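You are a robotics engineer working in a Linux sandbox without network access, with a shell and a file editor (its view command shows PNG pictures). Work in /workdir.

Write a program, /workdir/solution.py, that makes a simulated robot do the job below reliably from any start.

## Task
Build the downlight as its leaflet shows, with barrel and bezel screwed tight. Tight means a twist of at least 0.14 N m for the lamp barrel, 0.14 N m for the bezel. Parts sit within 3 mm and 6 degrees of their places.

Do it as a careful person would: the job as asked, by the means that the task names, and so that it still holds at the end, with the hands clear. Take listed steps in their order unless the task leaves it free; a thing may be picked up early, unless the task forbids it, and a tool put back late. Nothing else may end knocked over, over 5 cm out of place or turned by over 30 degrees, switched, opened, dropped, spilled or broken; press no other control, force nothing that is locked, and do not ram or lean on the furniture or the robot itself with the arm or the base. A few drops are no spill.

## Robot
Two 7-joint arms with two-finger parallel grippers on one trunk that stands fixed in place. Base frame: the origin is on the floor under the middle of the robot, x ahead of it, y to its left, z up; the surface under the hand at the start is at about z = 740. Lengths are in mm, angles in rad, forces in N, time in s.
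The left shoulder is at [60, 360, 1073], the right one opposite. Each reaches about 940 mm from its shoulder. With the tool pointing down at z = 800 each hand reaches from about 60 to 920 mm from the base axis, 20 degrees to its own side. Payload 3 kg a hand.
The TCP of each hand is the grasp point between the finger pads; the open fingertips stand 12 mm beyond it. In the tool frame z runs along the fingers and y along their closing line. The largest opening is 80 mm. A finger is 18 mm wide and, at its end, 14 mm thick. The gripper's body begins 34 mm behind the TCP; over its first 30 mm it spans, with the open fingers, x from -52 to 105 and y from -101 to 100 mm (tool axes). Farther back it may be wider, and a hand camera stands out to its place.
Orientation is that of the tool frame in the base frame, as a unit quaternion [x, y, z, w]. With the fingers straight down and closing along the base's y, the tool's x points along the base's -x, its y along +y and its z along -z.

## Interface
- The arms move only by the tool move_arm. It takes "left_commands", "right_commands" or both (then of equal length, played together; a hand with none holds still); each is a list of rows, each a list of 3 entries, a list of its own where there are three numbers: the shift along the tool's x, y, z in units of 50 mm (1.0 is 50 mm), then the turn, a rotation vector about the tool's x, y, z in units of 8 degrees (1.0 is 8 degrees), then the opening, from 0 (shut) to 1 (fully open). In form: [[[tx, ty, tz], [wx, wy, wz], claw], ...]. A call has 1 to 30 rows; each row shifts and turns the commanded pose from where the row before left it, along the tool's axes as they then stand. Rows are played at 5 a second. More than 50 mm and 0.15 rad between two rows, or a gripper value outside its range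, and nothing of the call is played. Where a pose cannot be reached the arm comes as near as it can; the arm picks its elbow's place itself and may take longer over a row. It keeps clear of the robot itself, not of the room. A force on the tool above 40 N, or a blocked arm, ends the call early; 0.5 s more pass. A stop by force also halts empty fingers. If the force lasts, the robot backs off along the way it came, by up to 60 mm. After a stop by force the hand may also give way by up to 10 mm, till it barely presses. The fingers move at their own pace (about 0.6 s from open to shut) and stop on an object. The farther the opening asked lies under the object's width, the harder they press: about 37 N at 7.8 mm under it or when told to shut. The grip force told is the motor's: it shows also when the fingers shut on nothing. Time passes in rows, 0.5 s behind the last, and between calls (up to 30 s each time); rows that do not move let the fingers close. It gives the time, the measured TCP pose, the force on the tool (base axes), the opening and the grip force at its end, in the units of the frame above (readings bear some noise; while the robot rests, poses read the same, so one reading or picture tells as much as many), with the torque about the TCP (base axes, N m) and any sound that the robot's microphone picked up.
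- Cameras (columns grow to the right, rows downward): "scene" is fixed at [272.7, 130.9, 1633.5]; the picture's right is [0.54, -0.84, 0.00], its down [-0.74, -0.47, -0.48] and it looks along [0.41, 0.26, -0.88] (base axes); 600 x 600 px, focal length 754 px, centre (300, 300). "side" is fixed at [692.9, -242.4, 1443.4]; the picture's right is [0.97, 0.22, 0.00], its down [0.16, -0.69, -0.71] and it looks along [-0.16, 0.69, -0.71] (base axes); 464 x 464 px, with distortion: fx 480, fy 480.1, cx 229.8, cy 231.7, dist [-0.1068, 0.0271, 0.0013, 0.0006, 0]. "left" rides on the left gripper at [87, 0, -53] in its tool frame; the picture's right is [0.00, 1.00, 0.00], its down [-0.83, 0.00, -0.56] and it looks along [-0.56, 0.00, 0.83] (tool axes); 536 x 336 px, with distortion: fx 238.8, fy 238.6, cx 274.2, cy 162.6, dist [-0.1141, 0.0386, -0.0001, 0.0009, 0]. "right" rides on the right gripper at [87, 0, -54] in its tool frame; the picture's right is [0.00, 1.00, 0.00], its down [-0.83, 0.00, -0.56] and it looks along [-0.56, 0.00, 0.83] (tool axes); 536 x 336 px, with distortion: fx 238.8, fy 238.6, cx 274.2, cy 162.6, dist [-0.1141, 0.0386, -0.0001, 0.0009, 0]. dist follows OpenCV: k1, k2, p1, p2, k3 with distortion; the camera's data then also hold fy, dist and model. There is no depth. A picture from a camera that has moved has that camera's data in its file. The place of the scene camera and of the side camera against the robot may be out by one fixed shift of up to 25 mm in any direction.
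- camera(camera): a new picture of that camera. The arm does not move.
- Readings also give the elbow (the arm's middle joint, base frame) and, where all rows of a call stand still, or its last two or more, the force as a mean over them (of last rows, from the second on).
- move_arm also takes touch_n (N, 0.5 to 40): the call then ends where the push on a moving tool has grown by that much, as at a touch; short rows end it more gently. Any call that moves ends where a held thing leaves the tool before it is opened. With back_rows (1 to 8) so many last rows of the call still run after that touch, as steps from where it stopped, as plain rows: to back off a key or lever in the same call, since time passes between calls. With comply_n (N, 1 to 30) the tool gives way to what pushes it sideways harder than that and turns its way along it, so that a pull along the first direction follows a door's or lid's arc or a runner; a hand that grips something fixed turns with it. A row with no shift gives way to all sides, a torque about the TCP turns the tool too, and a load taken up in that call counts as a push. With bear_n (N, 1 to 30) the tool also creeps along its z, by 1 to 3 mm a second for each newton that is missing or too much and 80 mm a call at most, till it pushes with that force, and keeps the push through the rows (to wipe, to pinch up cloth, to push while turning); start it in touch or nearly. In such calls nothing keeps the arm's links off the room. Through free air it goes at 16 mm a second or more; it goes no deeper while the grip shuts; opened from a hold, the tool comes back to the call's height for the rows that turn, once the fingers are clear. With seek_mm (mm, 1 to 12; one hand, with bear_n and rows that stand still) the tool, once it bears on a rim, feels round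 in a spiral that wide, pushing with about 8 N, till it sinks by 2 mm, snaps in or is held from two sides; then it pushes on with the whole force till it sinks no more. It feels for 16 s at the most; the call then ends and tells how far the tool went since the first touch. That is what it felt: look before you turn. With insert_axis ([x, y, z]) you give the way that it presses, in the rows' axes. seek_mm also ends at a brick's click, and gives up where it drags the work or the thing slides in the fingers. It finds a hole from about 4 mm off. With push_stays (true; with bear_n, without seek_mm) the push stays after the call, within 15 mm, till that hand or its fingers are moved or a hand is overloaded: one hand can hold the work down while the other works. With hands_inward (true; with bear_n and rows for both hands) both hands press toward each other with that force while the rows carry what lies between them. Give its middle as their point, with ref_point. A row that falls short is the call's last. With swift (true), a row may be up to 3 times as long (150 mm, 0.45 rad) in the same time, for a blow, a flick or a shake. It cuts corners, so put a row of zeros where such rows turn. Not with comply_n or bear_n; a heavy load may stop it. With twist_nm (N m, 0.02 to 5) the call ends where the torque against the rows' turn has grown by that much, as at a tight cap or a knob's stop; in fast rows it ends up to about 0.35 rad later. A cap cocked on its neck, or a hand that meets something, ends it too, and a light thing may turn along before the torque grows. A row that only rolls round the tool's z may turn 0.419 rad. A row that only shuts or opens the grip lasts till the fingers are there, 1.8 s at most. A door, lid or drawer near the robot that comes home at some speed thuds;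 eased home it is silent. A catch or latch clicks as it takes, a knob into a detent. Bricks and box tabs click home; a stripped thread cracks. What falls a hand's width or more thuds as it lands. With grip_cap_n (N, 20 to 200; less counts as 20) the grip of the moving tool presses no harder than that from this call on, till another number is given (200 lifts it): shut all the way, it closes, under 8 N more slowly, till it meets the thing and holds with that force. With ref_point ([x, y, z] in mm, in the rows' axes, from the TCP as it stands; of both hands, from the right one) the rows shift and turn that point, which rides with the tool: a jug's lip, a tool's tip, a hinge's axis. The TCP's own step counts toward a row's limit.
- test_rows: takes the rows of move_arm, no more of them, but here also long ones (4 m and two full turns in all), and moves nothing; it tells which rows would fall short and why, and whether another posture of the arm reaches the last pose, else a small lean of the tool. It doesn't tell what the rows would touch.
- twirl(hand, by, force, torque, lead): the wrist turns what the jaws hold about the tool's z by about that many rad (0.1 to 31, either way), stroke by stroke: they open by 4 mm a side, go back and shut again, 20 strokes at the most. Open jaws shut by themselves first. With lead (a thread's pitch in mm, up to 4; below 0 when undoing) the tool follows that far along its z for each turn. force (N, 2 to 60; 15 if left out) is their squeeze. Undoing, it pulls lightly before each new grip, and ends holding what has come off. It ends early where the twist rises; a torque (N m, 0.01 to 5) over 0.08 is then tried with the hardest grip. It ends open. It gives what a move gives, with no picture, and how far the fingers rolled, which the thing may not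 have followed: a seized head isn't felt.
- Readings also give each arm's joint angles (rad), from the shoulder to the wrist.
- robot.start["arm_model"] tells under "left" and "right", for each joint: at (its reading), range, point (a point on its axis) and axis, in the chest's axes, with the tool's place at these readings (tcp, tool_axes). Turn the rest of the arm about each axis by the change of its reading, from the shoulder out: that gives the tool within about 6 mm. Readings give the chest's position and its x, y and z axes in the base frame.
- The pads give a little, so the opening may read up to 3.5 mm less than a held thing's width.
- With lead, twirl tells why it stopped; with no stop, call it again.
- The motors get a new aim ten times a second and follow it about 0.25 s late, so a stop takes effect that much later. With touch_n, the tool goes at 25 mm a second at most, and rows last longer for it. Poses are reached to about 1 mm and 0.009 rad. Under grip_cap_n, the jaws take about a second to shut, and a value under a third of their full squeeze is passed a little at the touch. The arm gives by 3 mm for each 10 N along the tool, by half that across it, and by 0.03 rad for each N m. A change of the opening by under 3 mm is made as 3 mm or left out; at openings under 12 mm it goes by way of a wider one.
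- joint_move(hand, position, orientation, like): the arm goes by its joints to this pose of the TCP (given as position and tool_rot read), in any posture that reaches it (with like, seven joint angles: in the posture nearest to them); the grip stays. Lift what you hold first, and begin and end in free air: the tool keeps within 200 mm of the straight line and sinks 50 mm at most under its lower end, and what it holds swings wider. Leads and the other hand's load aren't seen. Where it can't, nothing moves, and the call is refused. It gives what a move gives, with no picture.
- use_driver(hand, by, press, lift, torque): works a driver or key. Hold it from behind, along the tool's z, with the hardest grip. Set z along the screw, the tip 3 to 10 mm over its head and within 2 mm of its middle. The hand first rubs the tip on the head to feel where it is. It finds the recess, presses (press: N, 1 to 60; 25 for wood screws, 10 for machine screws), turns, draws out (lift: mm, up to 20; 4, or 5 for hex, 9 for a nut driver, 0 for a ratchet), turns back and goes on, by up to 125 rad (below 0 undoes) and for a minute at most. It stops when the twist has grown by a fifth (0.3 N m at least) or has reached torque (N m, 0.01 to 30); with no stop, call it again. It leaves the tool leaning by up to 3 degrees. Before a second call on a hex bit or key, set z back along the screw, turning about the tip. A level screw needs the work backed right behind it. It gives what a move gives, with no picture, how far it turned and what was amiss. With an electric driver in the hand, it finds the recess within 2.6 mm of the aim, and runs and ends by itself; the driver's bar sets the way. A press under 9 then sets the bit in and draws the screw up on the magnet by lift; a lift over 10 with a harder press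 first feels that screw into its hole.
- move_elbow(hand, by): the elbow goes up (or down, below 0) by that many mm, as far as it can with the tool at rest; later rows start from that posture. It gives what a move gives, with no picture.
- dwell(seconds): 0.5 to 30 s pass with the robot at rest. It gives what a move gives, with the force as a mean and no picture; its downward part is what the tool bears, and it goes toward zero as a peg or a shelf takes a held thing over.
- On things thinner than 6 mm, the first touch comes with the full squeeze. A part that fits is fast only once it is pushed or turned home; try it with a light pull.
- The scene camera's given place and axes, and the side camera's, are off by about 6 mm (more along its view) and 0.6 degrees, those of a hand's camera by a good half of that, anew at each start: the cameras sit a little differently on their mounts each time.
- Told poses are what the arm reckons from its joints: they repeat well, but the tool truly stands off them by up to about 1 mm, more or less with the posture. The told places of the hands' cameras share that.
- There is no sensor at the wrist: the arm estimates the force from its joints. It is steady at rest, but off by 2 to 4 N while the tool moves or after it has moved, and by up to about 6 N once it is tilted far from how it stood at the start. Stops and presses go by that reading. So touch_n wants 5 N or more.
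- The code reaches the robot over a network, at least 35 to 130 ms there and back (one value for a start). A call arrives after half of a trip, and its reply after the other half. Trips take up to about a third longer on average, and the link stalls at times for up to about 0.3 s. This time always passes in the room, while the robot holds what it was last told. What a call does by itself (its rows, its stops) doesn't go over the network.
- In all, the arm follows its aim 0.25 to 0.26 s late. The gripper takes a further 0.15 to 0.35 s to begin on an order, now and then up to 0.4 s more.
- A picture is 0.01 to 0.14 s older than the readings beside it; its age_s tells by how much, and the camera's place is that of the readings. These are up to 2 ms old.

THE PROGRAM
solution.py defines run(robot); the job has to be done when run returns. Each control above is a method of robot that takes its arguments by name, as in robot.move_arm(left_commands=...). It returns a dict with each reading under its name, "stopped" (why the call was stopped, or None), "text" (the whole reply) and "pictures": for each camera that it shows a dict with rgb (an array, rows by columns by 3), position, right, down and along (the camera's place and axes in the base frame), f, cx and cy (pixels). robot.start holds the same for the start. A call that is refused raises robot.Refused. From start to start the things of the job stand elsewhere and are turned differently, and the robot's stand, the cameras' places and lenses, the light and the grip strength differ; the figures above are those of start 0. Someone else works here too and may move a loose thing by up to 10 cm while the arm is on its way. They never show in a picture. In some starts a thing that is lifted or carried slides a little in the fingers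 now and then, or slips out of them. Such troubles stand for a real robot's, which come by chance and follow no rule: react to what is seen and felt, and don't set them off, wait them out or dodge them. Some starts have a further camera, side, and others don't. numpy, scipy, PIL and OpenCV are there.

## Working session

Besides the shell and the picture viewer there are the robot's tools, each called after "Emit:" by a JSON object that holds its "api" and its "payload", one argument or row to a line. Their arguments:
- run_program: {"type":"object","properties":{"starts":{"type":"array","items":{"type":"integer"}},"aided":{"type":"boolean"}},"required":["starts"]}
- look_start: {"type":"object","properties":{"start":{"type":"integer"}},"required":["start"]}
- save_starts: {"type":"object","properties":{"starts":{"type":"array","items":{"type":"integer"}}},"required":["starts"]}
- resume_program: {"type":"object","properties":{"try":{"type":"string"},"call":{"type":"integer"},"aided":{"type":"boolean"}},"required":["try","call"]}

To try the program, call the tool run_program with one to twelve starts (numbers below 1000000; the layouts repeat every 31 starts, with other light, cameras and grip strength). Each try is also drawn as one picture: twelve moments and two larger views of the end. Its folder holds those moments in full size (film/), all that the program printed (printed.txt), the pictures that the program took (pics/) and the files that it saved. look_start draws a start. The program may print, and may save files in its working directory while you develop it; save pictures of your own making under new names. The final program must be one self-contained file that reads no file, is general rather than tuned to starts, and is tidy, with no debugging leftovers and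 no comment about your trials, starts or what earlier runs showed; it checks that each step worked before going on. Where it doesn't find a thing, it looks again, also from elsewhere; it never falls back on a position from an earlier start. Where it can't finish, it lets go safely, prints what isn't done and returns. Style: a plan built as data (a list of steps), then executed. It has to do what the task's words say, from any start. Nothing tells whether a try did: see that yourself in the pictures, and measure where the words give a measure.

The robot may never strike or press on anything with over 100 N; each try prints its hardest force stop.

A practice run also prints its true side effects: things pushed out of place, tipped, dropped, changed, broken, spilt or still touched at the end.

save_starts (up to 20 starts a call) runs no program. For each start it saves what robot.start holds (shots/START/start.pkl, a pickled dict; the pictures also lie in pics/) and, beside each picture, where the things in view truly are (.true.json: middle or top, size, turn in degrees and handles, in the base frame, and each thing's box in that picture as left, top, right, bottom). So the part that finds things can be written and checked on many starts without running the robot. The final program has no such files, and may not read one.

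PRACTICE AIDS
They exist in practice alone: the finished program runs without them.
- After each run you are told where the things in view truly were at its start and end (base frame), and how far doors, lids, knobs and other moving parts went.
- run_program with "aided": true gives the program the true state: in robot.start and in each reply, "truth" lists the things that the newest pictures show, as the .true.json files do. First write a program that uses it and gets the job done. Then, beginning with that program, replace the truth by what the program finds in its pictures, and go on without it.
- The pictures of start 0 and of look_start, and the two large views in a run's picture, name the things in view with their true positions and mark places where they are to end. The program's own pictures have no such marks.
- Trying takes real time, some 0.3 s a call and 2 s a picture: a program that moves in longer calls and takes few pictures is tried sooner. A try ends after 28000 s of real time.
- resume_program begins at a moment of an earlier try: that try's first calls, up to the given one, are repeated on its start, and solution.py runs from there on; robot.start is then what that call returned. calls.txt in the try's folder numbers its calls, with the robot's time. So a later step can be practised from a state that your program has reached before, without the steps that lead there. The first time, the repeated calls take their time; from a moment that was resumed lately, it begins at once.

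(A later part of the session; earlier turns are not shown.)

View /workdir/pics/m1.png

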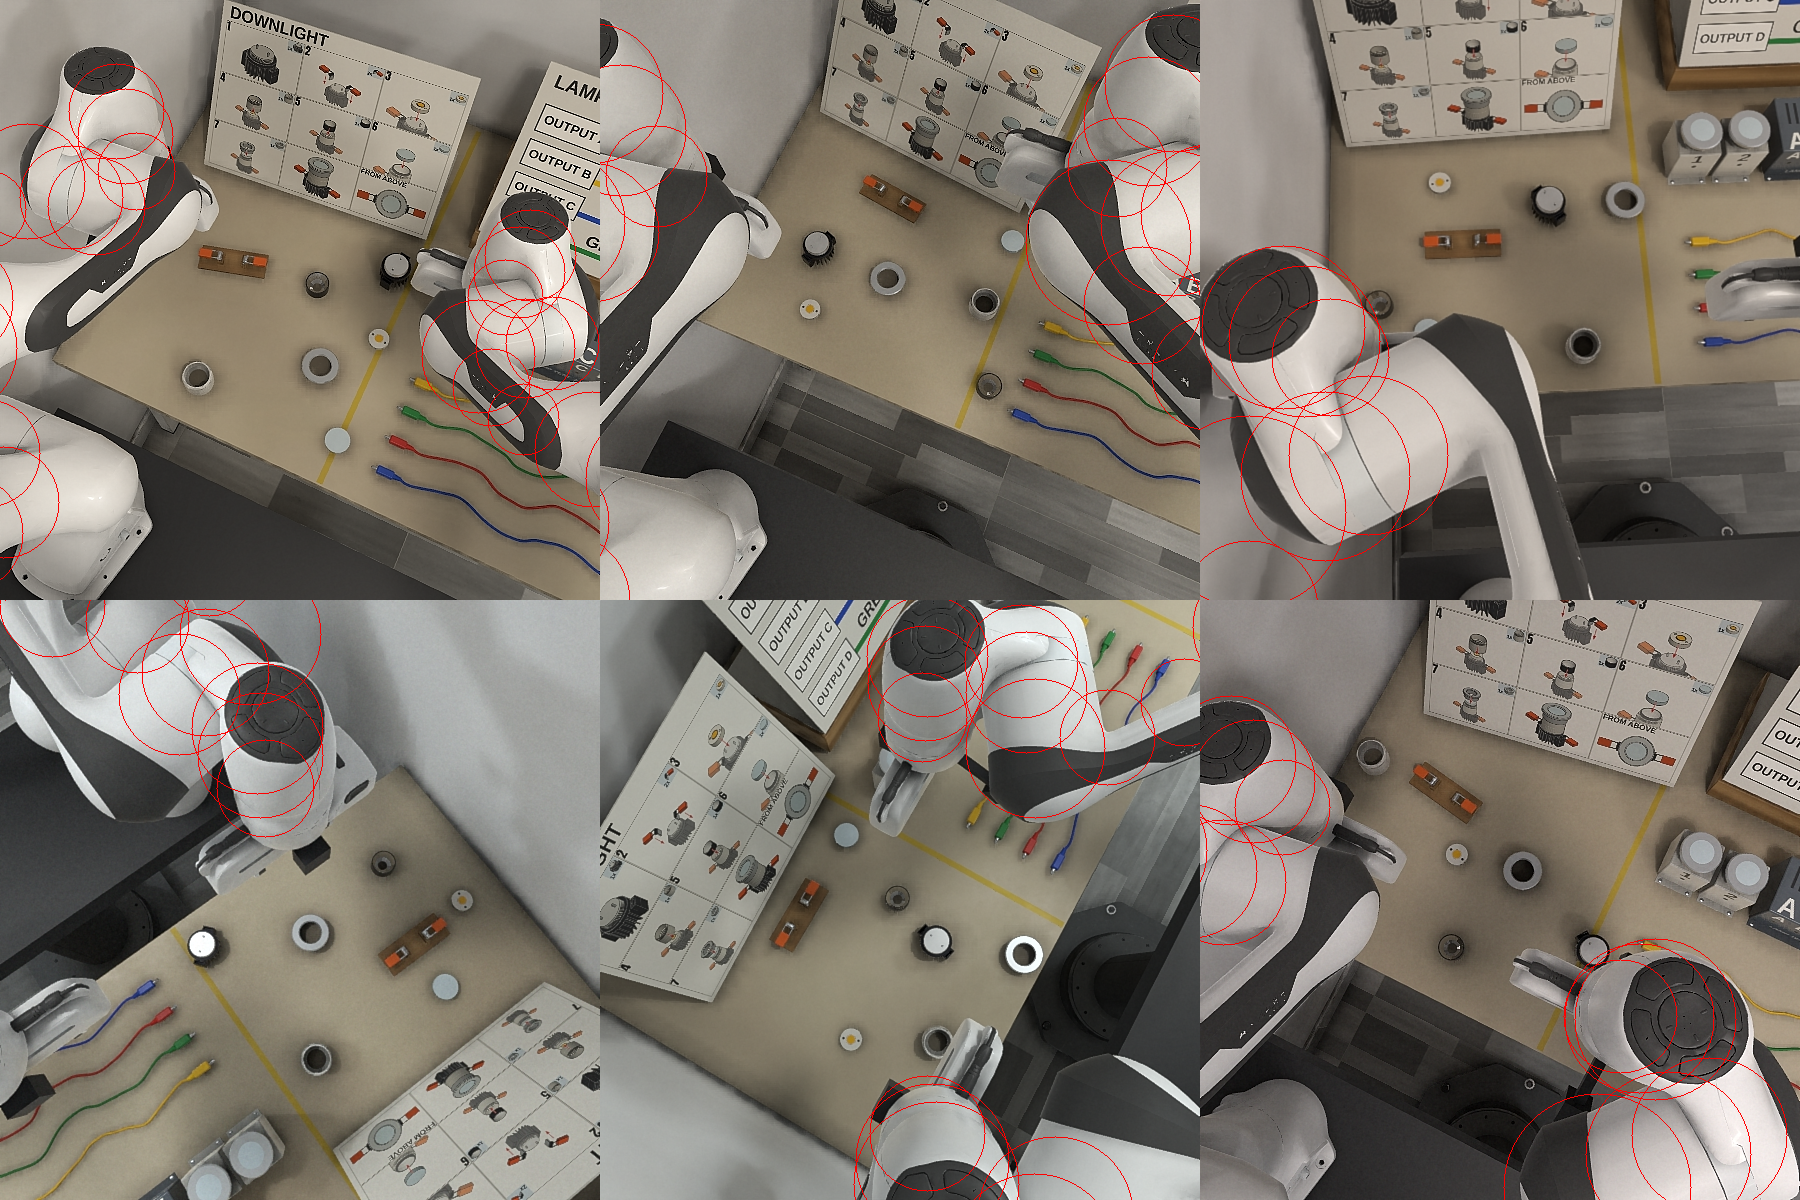

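```bash
mkdir -p /workdir/src; cd /workdir; cat > src/a_head.py <<'E'
"""Builds the downlight with the left arm, guided by the camera on its hand."""
import cv2
import numpy as np
from scipy import ndimage
from scipy.optimize import least_squares
from scipy.spatial.transform import Rotation

TABLE = 740.0
UP = np.array([0.0, 0.0, 1.0])
CAMERA = np.array([87.0, 0.0, -53.0])
TIP = 13.0


class Failed(Exception):
    """A step that cannot be finished."""


def heading(yaw):
    """The level unit vector that points to yaw (degrees)."""
    return np.array([np.cos(np.radians(yaw)), np.sin(np.radians(yaw)), 0.0])


def attitude(yaw, pitch=0.0):
    """Tool axes for fingers down and the camera facing yaw; pitch swings the fingers that way."""
    return Rotation.from_euler("ZY", [yaw, -pitch], degrees=True).as_matrix() @ np.diag([-1.0, 1.0, -1.0])


def wrap(angle, period=360.0):
    return (angle + period / 2) % period - period / 2


E
cat > src/b_arm.py <<'E'
# ---------------------------------------------------------------- the arm's shape and reach

# Spheres round the links of the upright left arm: joint, x, y, z from the shoulder, radius.
LINKS = np.array([
    (1, 0, -70, 0, 65), (1, 0, 0, 130, 62), (2, 0, 0, 200, 58), (2, 40, -30, 280, 62), (2, 82, -58, 316, 64),
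    (3, 82, 58, 316, 64), (3, 40, 30, 360, 62), (3, 0, 0, 410, 58), (4, 0, 0, 470, 58), (4, 0, -30, 520, 52),
    (4, 0, -70, 580, 35), (4, 0, -80, 640, 40), (4, 0, -72, 700, 62), (4, 0, -20, 700, 55), (5, 0, 12, 700, 54),
    (5, -88, 0, 700, 52), (5, -88, 0, 655, 50), (6, -88, 0, 770, 46)], float)
# Spheres round the gripper's body and camera: x, y, z in the tool frame, radius.
BODY = np.array(
    [(x, y, -43, 9) for x in (-12, 12) for y in np.linspace(-93, 93, 9)]
    + [(x, y, -100, 10) for x in (-20, 20) for y in (-92, 92)]
    + [(-42, y, z, 10) for y in (-8, 8) for z in (-53, -72)]
    + [(x, y, z, 8) for x in (85, 105) for y in (-8, 8) for z in (-54, -76)] + [(55, 0, -66, 18)], float)
# Spheres round one finger, with y counted from its pad.
FINGER = np.array([(x, y, z, 4) for x in (-5, 5) for y, z in ((4, 9), (10, 9), (12, -2), (18, -14), (23, -26))], float)


class Kinematics:
    """The left arm's model. Its methods take many postures at once."""

    def __init__(self, start):
        model = start["arm_model"]["left"]
        chest, axes = np.array(start["chest position"]), np.array(start["chest axes"])
        self.at, self.range = np.array(model["at"]), np.array(model["range"])
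        self.point = chest + np.array(model["point"]) @ axes
        self.axis = np.array(model["axis"]) @ axes
        self.axis /= np.linalg.norm(self.axis, axis=1, keepdims=True)
        self.tcp, self.tool = chest + np.array(model["tcp"]) @ axes, (np.array(model["tool_axes"]) @ axes).T
        self.shoulder = self.point[0]
        self.link = LINKS[:, 0].astype(int)
        turn, shift = self.frames(np.zeros((1, 7)))
        self.centres = np.einsum("kji,kj->ki", turn[0, self.link], self.shoulder + LINKS[:, 1:4] - shift[0, self.link])

    def frames(self, q):
        turn, shift = np.tile(np.eye(3), (len(q), 1, 1)), np.zeros((len(q), 3))
        turns, shifts = [], []
        for i in range(7):
            step = Rotation.from_rotvec(np.outer(q[:, i] - self.at[i], self.axis[i])).as_matrix()
            shift = shift + np.einsum("nij,nj->ni", turn, self.point[i] - step @ self.point[i])
            turn = turn @ step
            turns.append(turn)
            shifts.append(shift)
        return np.stack(turns, 1), np.stack(shifts, 1)

    def solve(self, position, yaw, pitch, swivel):
        """Joint angles for these poses with the third joint at swivel, and which of them are reached.

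        Yaws a full turn apart count as different postures of the wrist."""
        position = np.atleast_2d(position)
        yaw, pitch, swivel, _ = np.broadcast_arrays(yaw, pitch, swivel, position[:, 0])
        want = Rotation.from_euler("ZY", np.c_[yaw, -pitch], degrees=True).as_matrix() @ attitude(0)
        away = position - self.shoulder
        bearing = np.arctan2(away[:, 1], away[:, 0])
        q = np.tile([0.0, 0.5, 0.0, 2.0, 0.0, 0.7, 0.0], (len(yaw), 1))
        q[:, 0], q[:, 2], q[:, 4] = -bearing - 0.9 * swivel, swivel, -0.6 * swivel
        q[:, 6] = np.radians(yaw) - bearing + 0.6 * swivel
        free = [0, 1, 3, 4, 5, 6]
        for _ in range(25):
            turn, shift = self.frames(q)
            tcp = turn[:, 6] @ self.tcp + shift[:, 6]
            twist = Rotation.from_matrix(want @ (turn[:, 6] @ self.tool).transpose(0, 2, 1)).as_rotvec()
            error = np.c_[(position - tcp) / 300, twist]
            if np.abs(error).max() < 1e-4:
                break
            axis = np.einsum("nkij,kj->nki", turn, self.axis)
            lever = tcp[:, None] - np.einsum("nkij,kj->nki", turn, self.point) - shift
            rate = np.concatenate([np.cross(axis, lever) / 300, axis], 2)[:, free]
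            step = np.linalg.solve(rate @ rate.transpose(0, 2, 1) + 1e-4 * np.eye(6), rate @ error[..., None])[..., 0]
            q[:, free] += step * np.minimum(1, 0.4 / np.abs(step).max(1, keepdims=True).clip(1e-9))
            q = np.clip(q, self.range[:, 0] + 0.08, self.range[:, 1] - 0.08)
        return q, np.abs(error).max(1) < 1e-3

    def spheres(self, q, opening):
        """Centres and radii of the spheres round the links, the gripper's body and the fingers."""
        turn, shift = self.frames(q)
        links = np.einsum("nkij,kj->nki", turn[:, self.link], self.centres) + shift[:, self.link]
        finger = FINGER + [0, opening / 2, 0, 0]
        hand = np.r_[BODY, finger, finger * [1, -1, 1, 1]]
        placed = np.einsum("nij,kj->nki", turn[:, 6], self.tcp + hand[:, :3] @ self.tool.T) + shift[:, 6, None]
        return np.concatenate([links, placed], 1), np.r_[LINKS[:, 4], hand[:, 3]]


E
cat > t4.py <<'E'
exec(open('/workdir/src/a_head.py').read()+open('/workdir/src/b_arm.py').read())
import pickle,time
np.set_printoptions(precision=2,suppress=True,linewidth=170)
s=pickle.load(open('shots/2/start.pkl','rb'));K=Kinematics(s)
for p,yaw,pitch in [((602,300,1047),0,-34),((480,200,980),0,-34),((480,380,980),0,-30),((700,200,1000),0,-20),((700,380,1000),0,-20),((783,330,764),90,0),((845,387,764),90,0),((835,81,756),-20,15),((298,309,764),0,-15),((341,242,780),0,-10),((341,242,780),0,0),((420,242,780),0,0)]:
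    t=time.time()
    sw=np.array([-1.2,-.8,-.4,0,.4]);q,ok=K.solve(np.array(p,float),yaw,pitch,sw);c,r=K.spheres(q,80)
    print(p,yaw,pitch,ok,(c[:,:,1]+r).max(1),(c[:,:,0]+r).max(1),time.time()-t);print(q[ok])
E
python t4.py
```

```text
(602, 300, 1047) 0 -34 [ True  True  True  True  True] [402.   402.   429.06 463.8  496.82] [793.06 793.07 793.07 793.07 793.07] 0.003228902816772461
[[ 0.95  0.76 -1.2   1.51  0.54  1.93 -0.31]
 [ 0.72  0.53 -0.8   1.53  0.31  1.84 -0.13]
 [ 0.42  0.43 -0.4   1.54  0.17  1.8  -0.01]
 [ 0.09  0.4   0.    1.54  0.05  1.79  0.09]
 [-0.24  0.43  0.4   1.54 -0.07  1.79  0.18]]
(480, 200, 980) 0 -34 [ True  True  True  True  True] [413.34 396.7  422.83 441.2  459.2 ] [671.07 671.07 671.07 671.07 671.07] 0.0029115676879882812
[[ 1.4   0.41 -1.2   2.05  0.44  1.58 -0.03]
 [ 1.06  0.23 -0.8   2.07  0.29  1.51  0.11]
 [ 0.68  0.18 -0.4   2.07  0.21  1.49  0.18]
 [ 0.29  0.16  0.    2.07  0.16  1.48  0.23]
 [-0.09  0.17  0.4   2.08  0.11  1.47  0.28]]
(480, 380, 980) 0 -30 [ True  True  True  True  True] [482.   482.   482.   485.72 492.41] [656.15 656.15 656.16 656.16 656.16] 0.0028307437896728516
[[ 1.14  0.14 -1.2   2.21  0.09  1.41 -0.13]
 [ 0.75  0.08 -0.8   2.21  0.02  1.4  -0.07]
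 [ 0.36  0.06 -0.4   2.21 -0.    1.4  -0.05]
 [-0.04  0.05  0.    2.21 -0.02  1.4  -0.03]
 [-0.43  0.06  0.4   2.21 -0.04  1.4  -0.01]]
(700, 200, 1000) 0 -20 [ True  True  True  True  True] [381.48 373.05 384.62 424.18 459.99] [836.34 836.34 836.35 836.35 836.34] 0.0031061172485351562
[[ 0.9   1.02 -1.2   1.21  0.86  1.81 -0.17]
 [ 0.74  0.8  -0.8   1.24  0.55  1.67 -0.04]
 [ 0.5   0.68 -0.4   1.26  0.29  1.6   0.09]
 [ 0.22  0.65  0.    1.27  0.07  1.57  0.21]
 [-0.05  0.68  0.4   1.26 -0.15  1.57  0.33]]
(700, 380, 1000) 0 -20 [ True  True  True  True  True] [482.   482.   482.   488.71 527.37] [836.32 836.33 836.34 836.34 836.35] 0.004537343978881836
[[ 0.72  0.96 -1.2   1.33  0.74  1.73 -0.44]
 [ 0.53  0.73 -0.8   1.36  0.42  1.6  -0.28]
 [ 0.27  0.61 -0.4   1.38  0.19  1.55 -0.15]
 [-0.03  0.58  0.    1.38 -0.01  1.53 -0.03]
 [-0.32  0.61  0.4   1.37 -0.21  1.55  0.09]]
(783, 330, 764) 90 0 [ True  True  True  True  True] [382.09 382.08 402.95 469.15 528.55] [885. 885. 885. 885. 885.] 0.0038466453552246094
[[ 0.78  1.46 -1.2   1.31  1.36  1.24  1.09]
 [ 0.61  1.19 -0.8   1.34  0.92  1.    1.19]
 [ 0.35  1.02 -0.4   1.38  0.46  0.84  1.38]
 [ 0.04  0.96  0.    1.4  -0.    0.78  1.61]
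 [-0.26  1.02  0.4   1.38 -0.46  0.84  1.85]]
(845, 387, 764) 90 0 [ True  True  True  True  True] [439.07 439.07 456.84 493.09 520.55] [946.99 947.   947.   947.   947.  ] 0.004103183746337891
[[ 0.41  1.56 -1.2   0.8   1.3   1.32  1.22]
 [ 0.32  1.4  -0.8   0.82  0.87  1.17  1.28]
 [ 0.16  1.28 -0.4   0.85  0.44  1.07  1.39]
 [-0.03  1.24  0.    0.87 -0.    1.03  1.54]
 [-0.23  1.28  0.4   0.85 -0.44  1.07  1.68]]
(835, 81, 756) -20 15 [ True  True  True  True  True] [378.04 372.87 365.76 380.08 406.05] [876.23 876.24 876.24 876.24 876.24] 0.003489971160888672
[[ 0.84  1.61 -1.2   0.86  1.45  1.02 -0.39]
 [ 0.73  1.43 -0.8   0.88  1.01  0.86 -0.33]
 [ 0.56  1.31 -0.4   0.92  0.53  0.73 -0.21]
 [ 0.35  1.26  0.    0.94  0.    0.68 -0.  ]
 [ 0.13  1.31  0.4   0.92 -0.53  0.73  0.2 ]]
(298, 309, 764) 0 -15 [ True  True False False False] [444.16 411.   410.25 448.03 489.16] [413.33 413.35 414.74 422.93 424.22] 0.010671138763427734
[[ 1.85  0.84 -1.2   2.86  1.42  0.95 -0.74]
 [ 1.26  0.29 -0.8   2.92  0.92  0.41 -0.46]]
(341, 242, 780) 0 -10 [ True  True  True  True  True] [446.56 410.94 403.77 422.89 454.94] [434.88 434.9  434.91 434.91 434.91] 0.004188060760498047
[[ 1.89  0.67 -1.2   2.77  1.28  0.77 -0.51]
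 [ 1.37  0.27 -0.8   2.83  0.82  0.39 -0.23]
 [ 0.89  0.18 -0.4   2.86  0.52  0.31 -0.02]
 [ 0.42  0.16  0.    2.88  0.27  0.27  0.16]
 [-0.07  0.17  0.4   2.88 -0.04  0.26  0.37]]
(341, 242, 780) 0 0 [ True  True  True False  True] [455.78 421.36 397.13 424.38 487.94] [393.11 393.12 393.13 401.09 393.08] 0.008530855178833008
[[ 2.03  0.75 -1.2   2.82  1.58  0.69 -0.63]
 [ 1.52  0.32 -0.8   2.84  1.28  0.24 -0.53]
 [ 1.06  0.22 -0.4   2.89  1.02  0.1  -0.35]
 [-0.27  0.22  0.4   2.89 -1.02  0.1   1.14]]
(420, 242, 780) 0 0 [ True  True  True  True  True] [442.04 409.35 392.5  428.91 488.63] [472.1  472.12 472.14 472.14 472.12] 0.002355813980102539
[[ 1.82  0.93 -1.2   2.62  1.51  0.85 -0.65]
 [ 1.35  0.44 -0.8   2.66  1.09  0.35 -0.47]
 [ 0.87  0.3  -0.4   2.72  0.67  0.19 -0.18]
 [ 0.32  0.26  0.    2.76  0.    0.13  0.32]
 [-0.24  0.3   0.4   2.72 -0.67  0.19  0.81]]
```

```bash
cd /workdir; ls; cat src/a_head.py; cat src/b_arm.py
```

```text
__pycache__
cal2.npy
lg.sh
lib0.py
mont.py
pics
runs
shots
solution.py
src
start0
t1.py
t2.py
t3.py
t4.py
vis0.py
"""Builds the downlight with the left arm, guided by the camera on its hand."""
import cv2
import numpy as np
from scipy import ndimage
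from scipy.optimize import least_squares
from scipy.spatial.transform import Rotation

TABLE = 740.0
UP = np.array([0.0, 0.0, 1.0])
CAMERA = np.array([87.0, 0.0, -53.0])
TIP = 13.0


class Failed(Exception):
    """A step that cannot be finished."""


def heading(yaw):
    """The level unit vector that points to yaw (degrees)."""
    return np.array([np.cos(np.radians(yaw)), np.sin(np.radians(yaw)), 0.0])


def attitude(yaw, pitch=0.0):
    """Tool axes for fingers down and the camera facing yaw; pitch swings the fingers that way."""
    return Rotation.from_euler("ZY", [yaw, -pitch], degrees=True).as_matrix() @ np.diag([-1.0, 1.0, -1.0])


def wrap(angle, period=360.0):
    return (angle + period / 2) % period - period / 2


# ---------------------------------------------------------------- the arm's shape and reach

# Spheres round the links of the upright left arm: joint, x, y, z from the shoulder, radius.
LINKS = np.array([
    (1, 0, -70, 0, 65), (1, 0, 0, 130, 62), (2, 0, 0, 200, 58), (2, 40, -30, 280, 62), (2, 82, -58, 316, 64),
    (3, 82, 58, 316, 64), (3, 40, 30, 360, 62), (3, 0, 0, 410, 58), (4, 0, 0, 470, 58), (4, 0, -30, 520, 52),
    (4, 0, -70, 580, 35), (4, 0, -80, 640, 40), (4, 0, -72, 700, 62), (4, 0, -20, 700, 55), (5, 0, 12, 700, 54),
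    (5, -88, 0, 700, 52), (5, -88, 0, 655, 50), (6, -88, 0, 770, 46)], float)
# Spheres round the gripper's body and camera: x, y, z in the tool frame, radius.
BODY = np.array(
    [(x, y, -43, 9) for x in (-12, 12) for y in np.linspace(-93, 93, 9)]
    + [(x, y, -100, 10) for x in (-20, 20) for y in (-92, 92)]
    + [(-42, y, z, 10) for y in (-8, 8) for z in (-53, -72)]
    + [(x, y, z, 8) for x in (85, 105) for y in (-8, 8) for z in (-54, -76)] + [(55, 0, -66, 18)], float)
# Spheres round one finger, with y counted from its pad.
FINGER = np.array([(x, y, z, 4) for x in (-5, 5) for y, z in ((4, 9), (10, 9), (12, -2), (18, -14), (23, -26))], float)


class Kinematics:
    """The left arm's model. Its methods take many postures at once."""

    def __init__(self, start):
        model = start["arm_model"]["left"]
        chest, axes = np.array(start["chest position"]), np.array(start["chest axes"])
        self.at, self.range = np.array(model["at"]), np.array(model["range"])
        self.point = chest + np.array(model["point"]) @ axes
        self.axis = np.array(model["axis"]) @ axes
        self.axis /= np.linalg.norm(self.axis, axis=1, keepdims=True)
        self.tcp, self.tool = chest + np.array(model["tcp"]) @ axes, (np.array(model["tool_axes"]) @ axes).T
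        self.shoulder = self.point[0]
        self.link = LINKS[:, 0].astype(int)
        turn, shift = self.frames(np.zeros((1, 7)))
        self.centres = np.einsum("kji,kj->ki", turn[0, self.link], self.shoulder + LINKS[:, 1:4] - shift[0, self.link])

    def frames(self, q):
        turn, shift = np.tile(np.eye(3), (len(q), 1, 1)), np.zeros((len(q), 3))
        turns, shifts = [], []
        for i in range(7):
            step = Rotation.from_rotvec(np.outer(q[:, i] - self.at[i], self.axis[i])).as_matrix()
            shift = shift + np.einsum("nij,nj->ni", turn, self.point[i] - step @ self.point[i])
            turn = turn @ step
            turns.append(turn)
            shifts.append(shift)
        return np.stack(turns, 1), np.stack(shifts, 1)

    def solve(self, position, yaw, pitch, swivel):
        """Joint angles for these poses with the third joint at swivel, and which of them are reached.

        Yaws a full turn apart count as different postures of the wrist."""
        position = np.atleast_2d(position)
        yaw, pitch, swivel, _ = np.broadcast_arrays(yaw, pitch, swivel, position[:, 0])
        want = Rotation.from_euler("ZY", np.c_[yaw, -pitch], degrees=True).as_matrix() @ attitude(0)
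        away = position - self.shoulder
        bearing = np.arctan2(away[:, 1], away[:, 0])
        q = np.tile([0.0, 0.5, 0.0, 2.0, 0.0, 0.7, 0.0], (len(yaw), 1))
        q[:, 0], q[:, 2], q[:, 4] = -bearing - 0.9 * swivel, swivel, -0.6 * swivel
        q[:, 6] = np.radians(yaw) - bearing + 0.6 * swivel
        free = [0, 1, 3, 4, 5, 6]
        for _ in range(25):
            turn, shift = self.frames(q)
            tcp = turn[:, 6] @ self.tcp + shift[:, 6]
            twist = Rotation.from_matrix(want @ (turn[:, 6] @ self.tool).transpose(0, 2, 1)).as_rotvec()
            error = np.c_[(position - tcp) / 300, twist]
            if np.abs(error).max() < 1e-4:
                break
            axis = np.einsum("nkij,kj->nki", turn, self.axis)
            lever = tcp[:, None] - np.einsum("nkij,kj->nki", turn, self.point) - shift
            rate = np.concatenate([np.cross(axis, lever) / 300, axis], 2)[:, free]
            step = np.linalg.solve(rate @ rate.transpose(0, 2, 1) + 1e-4 * np.eye(6), rate @ error[..., None])[..., 0]
            q[:, free] += step * np.minimum(1, 0.4 / np.abs(step).max(1, keepdims=True).clip(1e-9))
            q = np.clip(q, self.range[:, 0] + 0.08, self.range[:, 1] - 0.08)
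        return q, np.abs(error).max(1) < 1e-3

    def spheres(self, q, opening):
        """Centres and radii of the spheres round the links, the gripper's body and the fingers."""
        turn, shift = self.frames(q)
        links = np.einsum("nkij,kj->nki", turn[:, self.link], self.centres) + shift[:, self.link]
        finger = FINGER + [0, opening / 2, 0, 0]
        hand = np.r_[BODY, finger, finger * [1, -1, 1, 1]]
        placed = np.einsum("nij,kj->nki", turn[:, 6], self.tcp + hand[:, :3] @ self.tool.T) + shift[:, 6, None]
        return np.concatenate([links, placed], 1), np.r_[LINKS[:, 4], hand[:, 3]]
```

```bash
cd /workdir; cat lib0.py; cat vis0.py; cat mont.py; cat lg.sh; cat t4.py; cat solution.py
```

```text
import numpy as np, cv2, pickle, time
from scipy.spatial.transform import Rotation as Rot
def pose(r,h): return np.array(r[h+'_position'],float), Rot.from_quat(r[h+'_tool_rot']).as_matrix()
def down(yaw=0.,pitch=0.):
    "yaw: direction the camera looks to; pitch>0 makes the camera look more level"
    return Rot.from_euler('z',yaw,degrees=True).as_matrix()@Rot.from_euler('y',-pitch,degrees=True).as_matrix()@np.diag([-1.,1,-1])
def rows_to(p0,R0,p1,R1,claw,step=40,ang=0.13):
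    rv=Rot.from_matrix(R0.T@R1).as_rotvec()
    n=int(max(1,np.ceil(np.linalg.norm(p1-p0)/step),np.ceil(np.linalg.norm(rv)/ang)))
    out=[];R=R0
    for i in range(n):
        out.append([list(map(float,R.T@(p1-p0)/n/50)),list(map(float,np.degrees(rv/n)/8)),claw])
        R=R@Rot.from_rotvec(rv/n).as_matrix()
    return out
class Bot:
    def __init__(s,robot):
        s.robot=robot;s.r=robot.start;s.claw={h:min(1,max(0,s.r[h+'_gripper_width']/80)) for h in('left','right')};s.n=0
        s.cmd={h:pose(s.r,h) for h in('left','right')};s.v=True
    def call(s,name,**k):
        t=time.time();s.r=getattr(s.robot,name)(**k)
        r=s.r
        print(name,{a:b for a,b in k.items() if 'commands' not in a},'t',r.get('time_s'),'stop',r['stopped'],'pics',list(r.get('pictures',{})),'real %.1f'%(time.time()-t))
        return s.r
    def show(s,h='left'):
        r=s.r;print('   ',[r.get(h+'_'+k) for k in('position','tool_rot','contact_force','ft_torque','gripper_width','grasp_force','joint angles','elbow')])
    def go(s,h,p,R=None,claw=None,step=40,ang=0.13,**k):
        p0,R0=s.cmd[h]
        if claw is not None:s.claw[h]=claw
        rows=rows_to(p0,R0,np.array(p,float),R0 if R is None else R,s.claw[h],step,ang)
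        for i in range(0,len(rows),30):
            s.call('move_arm',**{h+'_commands':rows[i:i+30]},**k)
            if s.r['stopped']:break
        s.cmd[h]=pose(s.r,h) if s.r['stopped'] else (np.array(p,float),R0 if R is None else R)
        q,Q=pose(s.r,h)
        print('    want',np.round(p,1),'err',np.round(q-p,1),np.round(np.degrees(Rot.from_matrix(Q@s.cmd[h][1].T).as_rotvec()),2))
        if s.v:s.show(h)
        return s.r
    def snap(s,cam,name):
        r=s.robot.camera(camera=cam)
        pickle.dump(r,open(name+'.pkl','wb'))
        return r['pictures'][cam]
    def look(s,h,target,dist,yaw,pitch,name):
        R=down(yaw,pitch)
        cam=np.array(target)-dist*(R@np.array([-0.56,0,0.828]))
        p=cam-R@np.array([87,0,-53.])
        s.go(h,p,R); return s.snap(h,name)
def truth(r,name):
    return [t for t in r['truth'] if t['name']==name]

class Kin:
    def __init__(s,start,h):
        m=start['arm_model'][h]; s.o=np.array(start['chest position'],float)
        s.at=np.array(m['at']); s.lim=np.array(m['range']); s.pt=np.array(m['point'])+s.o; s.ax=np.array(m['axis']); s.ax/=np.linalg.norm(s.ax,axis=1)[:,None]
        s.tcp=np.array(m['tcp'])+s.o; s.R=np.array(m['tool_axes']).T
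    def fk(s,q):
        R=np.eye(3);t=np.zeros(3);P=[];A=[]
        for i in range(7):
            P.append(R@s.pt[i]+t);A.append(R@s.ax[i])
            Ri=cv2.Rodrigues(s.ax[i]*(q[i]-s.at[i]))[0]
            t=t+R@(s.pt[i]-Ri@s.pt[i]);R=R@Ri
        return R@s.tcp+t,R@s.R,np.array(P),np.array(A)
    def ik(s,p,R,q3,q0=None):
        q=np.array([0,0.4,q3,2.1,0,0.7,0] if q0 is None else q0,float);q[2]=q3
        if q0 is None:
            az=np.arctan2(p[1]-s.pt[0][1],p[0]-s.pt[0][0]); q[0]=az*s.ax[0][2]-q3*0.7
            q[6]=(np.arctan2(-R[1,0],-R[0,0])-az+0.8+np.pi)%(2*np.pi)-np.pi-0.8
        idx=[0,1,3,4,5,6]
        for it in range(60):
            x,Q,P,A=s.fk(q)
            e=np.r_[(p-x)/300,cv2.Rodrigues(R@Q.T)[0].ravel()]
            if np.abs(e).max()<2e-4: return q
            J=np.r_[np.cross(A,x-P).T/300,A.T][:,idx]
            d=np.linalg.solve(J.T@J+1e-4*np.eye(6),J.T@e); q[idx]+=d*min(1,0.4/np.abs(d).max())
            q=np.clip(q,s.lim[:,0],s.lim[:,1])
def jm(b,K,h,p,R,q3):
    q=K.ik(np.array(p,float),R,q3)
    print('IK',None if q is None else np.round(q,3))
    if q is None: return
    try: b.call('joint_move',hand=h,position=list(map(float,p)),orientation=list(map(float,Rot.from_matrix(R).as_quat())),like=list(map(float,q)))
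    except b.robot.Refused as e: print('REFUSED',e); return
    b.cmd[h]=(np.array(p,float),R); b.show(h)
def rel(b,h,p,R=None,claw=None,step=40,ang=.13,still=0,**k):
    "rows from the measured pose"
    p0,R0=pose(b.r,h)
    if claw is not None:b.claw[h]=claw
    rows=rows_to(p0,R0,np.array(p,float),R0 if R is None else R,b.claw[h],step,ang)+[[[0,0,0],[0,0,0],b.claw[h]]]*still
    b.call('move_arm',**{h+'_commands':rows},**k)
    b.cmd[h]=pose(b.r,h)
    print('     err',np.round(pose(b.r,h)[0]-p,1));b.show(h);extra(b.r)
def extra(r):
    for l in r['text'].split('\n'):
        if not l.startswith(('left_','right_','chest','time_s','left joints','right joints')): print('     TEXT',l)
def still(b,h,n=1,claw=None,**k):
    if claw is not None:b.claw[h]=claw
    b.call('move_arm',**{h+'_commands':[[[0,0,0],[0,0,0],b.claw[h]]]*n},**k);b.show(h);extra(b.r)
def tr(r):
    for t in r['truth']:
        if 'plug' not in t['name']: print('     T',t['name'],t['centre'],t['yaw'],t['tilt'],t['foot_top_z'])
def u(a): return np.array([np.cos(np.radians(a)),np.sin(np.radians(a)),0])
Z=np.array([0,0,1.])
def path(b,h,pts,R=None,**k):
    p0,R0=b.cmd[h];rows=[]
    for p in pts:
        R1=R0
        if isinstance(p,tuple): p,R1=p
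        rows+=rows_to(p0,R0,p,R1,b.claw[h],45,.149);p0=p;R0=R1
    b.call('move_arm',**{h+'_commands':rows},**k);b.cmd[h]=(p0,R0)
    print('     z %.1f'%p0[2],'err',np.round(pose(b.r,h)[0]-p0,1),b.r[h+'_contact_force'],b.r[h+'_ft_torque'],b.r[h+'_gripper_width']);extra(b.r)
def T(b,*names,cam='left'):
    r=b.robot.camera(camera=cam)
    tr({'truth':[x for x in r['truth'] if x['name'] in names]})
    return {x['name']:x for x in r['truth']}
def descend(b,h,t,z0,z1,dz=1.5,lag=2.0):
    z=z0
    while z>z1:
        z-=dz
        path(b,h,[t+Z*z]*3)
        if b.r['stopped'] or b.r[h+'_position'][2]-(t[2]+z)>lag: break
    return z
def yawof(r,h='left'):
    R=pose(r,h)[1]; return np.degrees(np.arctan2(-R[1,0],-R[0,0]))
def row(dz=0,roll=0,claw=0): return [[0,0,dz/50],[0,0,roll/8],claw]
def centre_pick(b,K,L,c,z,w,yaw,q3=-0.3):
    cl=(w+14)/80
    jm(b,K,L,c+Z*80,down(yaw+90),q3-0.3)
    b.go(L,c+Z*50,claw=cl); b.go(L,c+Z*z,step=8); still(b,L,1,claw=0); still(b,L,1,claw=cl)
    b.go(L,c+Z*50,step=10); b.go(L,c+Z*50,down(yaw)); b.go(L,c+Z*z,step=8); still(b,L,1,claw=0)
import numpy as np, cv2, pickle
from scipy.spatial.transform import Rotation as Rot
from scipy.optimize import least_squares
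from scipy.ndimage import map_coordinates, gaussian_filter
class View:
    def __init__(s,pic,cal=np.zeros(6)):
        s.pic=pic; s.rgb=pic['rgb']
        C=np.array([pic['right'],pic['down'],pic['along']],float).T
        u,_,vt=np.linalg.svd(C); s.R0=u@vt; s.t0=np.array(pic['position'],float)
        s.f=np.array([pic['f'],pic.get('fy',pic['f'])]); s.c=np.array([pic['cx'],pic['cy']]); s.d=np.array(pic.get('dist',np.zeros(5)),float)
        s.set(cal); s.img=s.rgb.astype(np.float32)
    def set(s,cal):
        s.R=s.R0@Rot.from_rotvec(np.asarray(cal[3:6])*1e-2).as_matrix(); s.t=s.t0+s.R0@cal[:3]
    def project(s,P):
        q=(np.asarray(P,float)-s.t)@s.R; x=q[...,0]/q[...,2]; y=q[...,1]/q[...,2]
        k1,k2,p1,p2,k3=s.d; r=x*x+y*y; g=1+r*(k1+r*(k2+r*k3))
        return np.stack([x*g+2*p1*x*y+p2*(r+2*x*x),y*g+p1*(r+2*y*y)+2*p2*x*y],-1)*s.f+s.c
    def ray(s,uv):
        K=np.array([[s.f[0],0,s.c[0]],[0,s.f[1],s.c[1]],[0,0,1]])
        xy=cv2.undistortPointsIter(np.array(uv,float).reshape(-1,1,2),K,s.d,None,None,(3,30,1e-8)).reshape(-1,2)
        return np.c_[xy,np.ones(len(xy))]@s.R.T
    def onz(s,uv,z):
        d=s.ray(uv); return s.t+d*((z-s.t[2])/d[:,2])[:,None]
    def ortho(s,c,half,res,z,yaw=0):
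        g=np.arange(-half,half+1e-6,res); X,Y=np.meshgrid(g,-g)
        a=np.radians(yaw)
        P=np.stack([c[0]+X*np.cos(a)-Y*np.sin(a),c[1]+X*np.sin(a)+Y*np.cos(a),np.full_like(X,z)],-1)
        uv=s.project(P).astype(np.float32)
        return cv2.remap(s.rgb,uv[...,0],uv[...,1],cv2.INTER_CUBIC)
def V(f,cal=np.zeros(6)):
    r=pickle.load(open(f,'rb')); return View(list(r['pictures'].values())[0],cal)
def circle(x,y,z,r,n=72,a0=0,a1=2*np.pi):
    a=np.linspace(a0,a1,n,endpoint=False)
    return np.c_[x+r*np.cos(a),y+r*np.sin(a),np.full(n,z)],np.c_[np.cos(a),np.sin(a),0*a]
def edges(v,P,N,reach):
    uv=v.project(P); T=np.cross([0,0,1],N); t=v.project(P+0.01*T)-uv; n=np.c_[t[:,1],-t[:,0]]; n/=np.linalg.norm(n,axis=1)[:,None]
    n*=np.sign(((v.project(P+0.01*N)-uv)*n).sum(1))[:,None]
    s=np.arange(-reach-1,reach+1.01,0.25); q=uv[:,None]+s[None,:,None]*n[:,None]
    pr=np.stack([map_coordinates(v.img[...,k],[q[...,1],q[...,0]],order=3,mode='nearest') for k in range(3)],-1)
    g=np.linalg.norm(pr[:,4:]-pr[:,:-4],axis=-1); s=s[2:-2]
    i=np.clip(g.argmax(1),1,len(s)-2); k=np.arange(len(P))
    a,b,c=g[k,i-1],g[k,i],g[k,i+1]; off=s[i]+0.25*np.clip(0.5*(a-c)/np.minimum(a-2*b+c,-1e-6),-1,1)
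    return uv+off[:,None]*n,n,b
def draw(v,curves,c,half=60,k=5):
    uv=v.project(np.array(c,float)); x0,y0=int(uv[0])-half,int(uv[1])-half
    M=np.array([[k,0,-k*x0],[0,k,-k*y0]],float)
    im=cv2.warpAffine(v.rgb[:,:,::-1],M,(2*half*k,2*half*k),flags=cv2.INTER_CUBIC)
    for P in curves:
        for p in (v.project(P)-[x0,y0])*k: cv2.circle(im,(int(round(p[0])),int(round(p[1]))),1,(0,0,255),-1)
    return im
def grid(im,half,res,g=False):
    im=im[:,:,::-1].copy()
    if g: im=(255*(im/255.)**0.5).astype(np.uint8)
    for m in range(-int(half)//5*5,int(half)+1,5):
        p=int(round((m+half)/res))
        for q in range(-int(half)//5*5,int(half)+1,5):
            cv2.circle(im,(p,int(round((q+half)/res))),2 if m%10==0 and q%10==0 else 1,(0,0,255) if m and q else (0,255,0),-1)
    return im
def vort(v,c,yaw,half=40,res=0.125,zc=765,off=0):
    g=np.arange(-half,half+1e-6,res); X,Y=np.meshgrid(g,-g);a=np.radians(yaw)
    P=np.stack([c[0]+X*np.cos(a)-off*np.sin(a),c[1]+X*np.sin(a)+off*np.cos(a),zc+Y],-1)
    uv=v.project(P).astype(np.float32)
    return cv2.remap(v.rgb,uv[...,0],uv[...,1],cv2.INTER_CUBIC)
import sys,cv2,numpy as np
def mont(files,cols,out,scale=1,labels=None):
    ims=[cv2.imread(f) if isinstance(f,str) else f for f in files]
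    ims=[i if i is not None else np.zeros((10,10,3),np.uint8) for i in ims]
    if scale!=1: ims=[cv2.resize(i,None,fx=scale,fy=scale,interpolation=cv2.INTER_CUBIC if scale>1 else cv2.INTER_AREA) for i in ims]
    h=max(i.shape[0] for i in ims);w=max(i.shape[1] for i in ims)
    rows=(len(ims)+cols-1)//cols
    M=np.zeros((rows*h,cols*w,3),np.uint8)
    for k,i in enumerate(ims):
        y,x=k//cols*h,k%cols*w
        M[y:y+i.shape[0],x:x+i.shape[1]]=i
        if labels: cv2.putText(M,str(labels[k]),(x+3,y+14),0,0.5,(0,255,255),1)
    cv2.imwrite(out,M)
import pickle
def P(f):
    r=pickle.load(open(f,'rb')); return list(r['pictures'].values())[0]
def B(f): return P(f)['rgb'][:,:,::-1].copy()
grep -v '^left_\|^right_\|^chest\|^IK\|TEXT stopped\|leaflet\|plug' $1/printed.txt | sed -E "s/\{'hand.*'like.*\} t/ t/; s/pics \[\] //; s/real [0-9.]+//; s/, \[[^]]*\], \[[^]]*\]\]$//" | cut -c1-${2:-200}
exec(open('/workdir/src/a_head.py').read()+open('/workdir/src/b_arm.py').read())
import pickle,time
np.set_printoptions(precision=2,suppress=True,linewidth=170)
s=pickle.load(open('shots/2/start.pkl','rb'));K=Kinematics(s)
for p,yaw,pitch in [((602,300,1047),0,-34),((480,200,980),0,-34),((480,380,980),0,-30),((700,200,1000),0,-20),((700,380,1000),0,-20),((783,330,764),90,0),((845,387,764),90,0),((835,81,756),-20,15),((298,309,764),0,-15),((341,242,780),0,-10),((341,242,780),0,0),((420,242,780),0,0)]:
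    t=time.time()
    sw=np.array([-1.2,-.8,-.4,0,.4]);q,ok=K.solve(np.array(p,float),yaw,pitch,sw);c,r=K.spheres(q,80)
    print(p,yaw,pitch,ok,(c[:,:,1]+r).max(1),(c[:,:,0]+r).max(1),time.time()-t);print(q[ok])
import sys; sys.path.insert(0,'/workdir')
from lib0 import *
def run(robot):
    b=Bot(robot);L='left';b.v=False;K=Kin(robot.start,'left')
    b.go('right',[450,-330,1100],down())
    p=np.array([600,280,900.])
    def test(name,calls,n):
        jm(b,K,L,p,down(30),-0.5);out=[]
        for i in range(n):
            for rows in calls: r=robot.move_arm(left_commands=rows)
            out.append(np.round(np.r_[np.array(r['left_position'])-p,np.degrees(Rot.from_matrix(pose(r,L)[1]@down(30).T).as_rotvec())],2))
        print('TEST',name,np.array(out).T.tolist())
    test('x.26',[[[[.26/50,0,0],[0,0,0],1]]*30],3)
    test('roll.03',[[[[0,0,0],[0,0,.03/8],1]]*30],3)
    test('roll.14',[[[[0,0,0],[0,0,.14/8],1]]*30],3)
    test('pitch.14',[[[[0,0,0],[0,.14/8,0],1]]*30],3)
```

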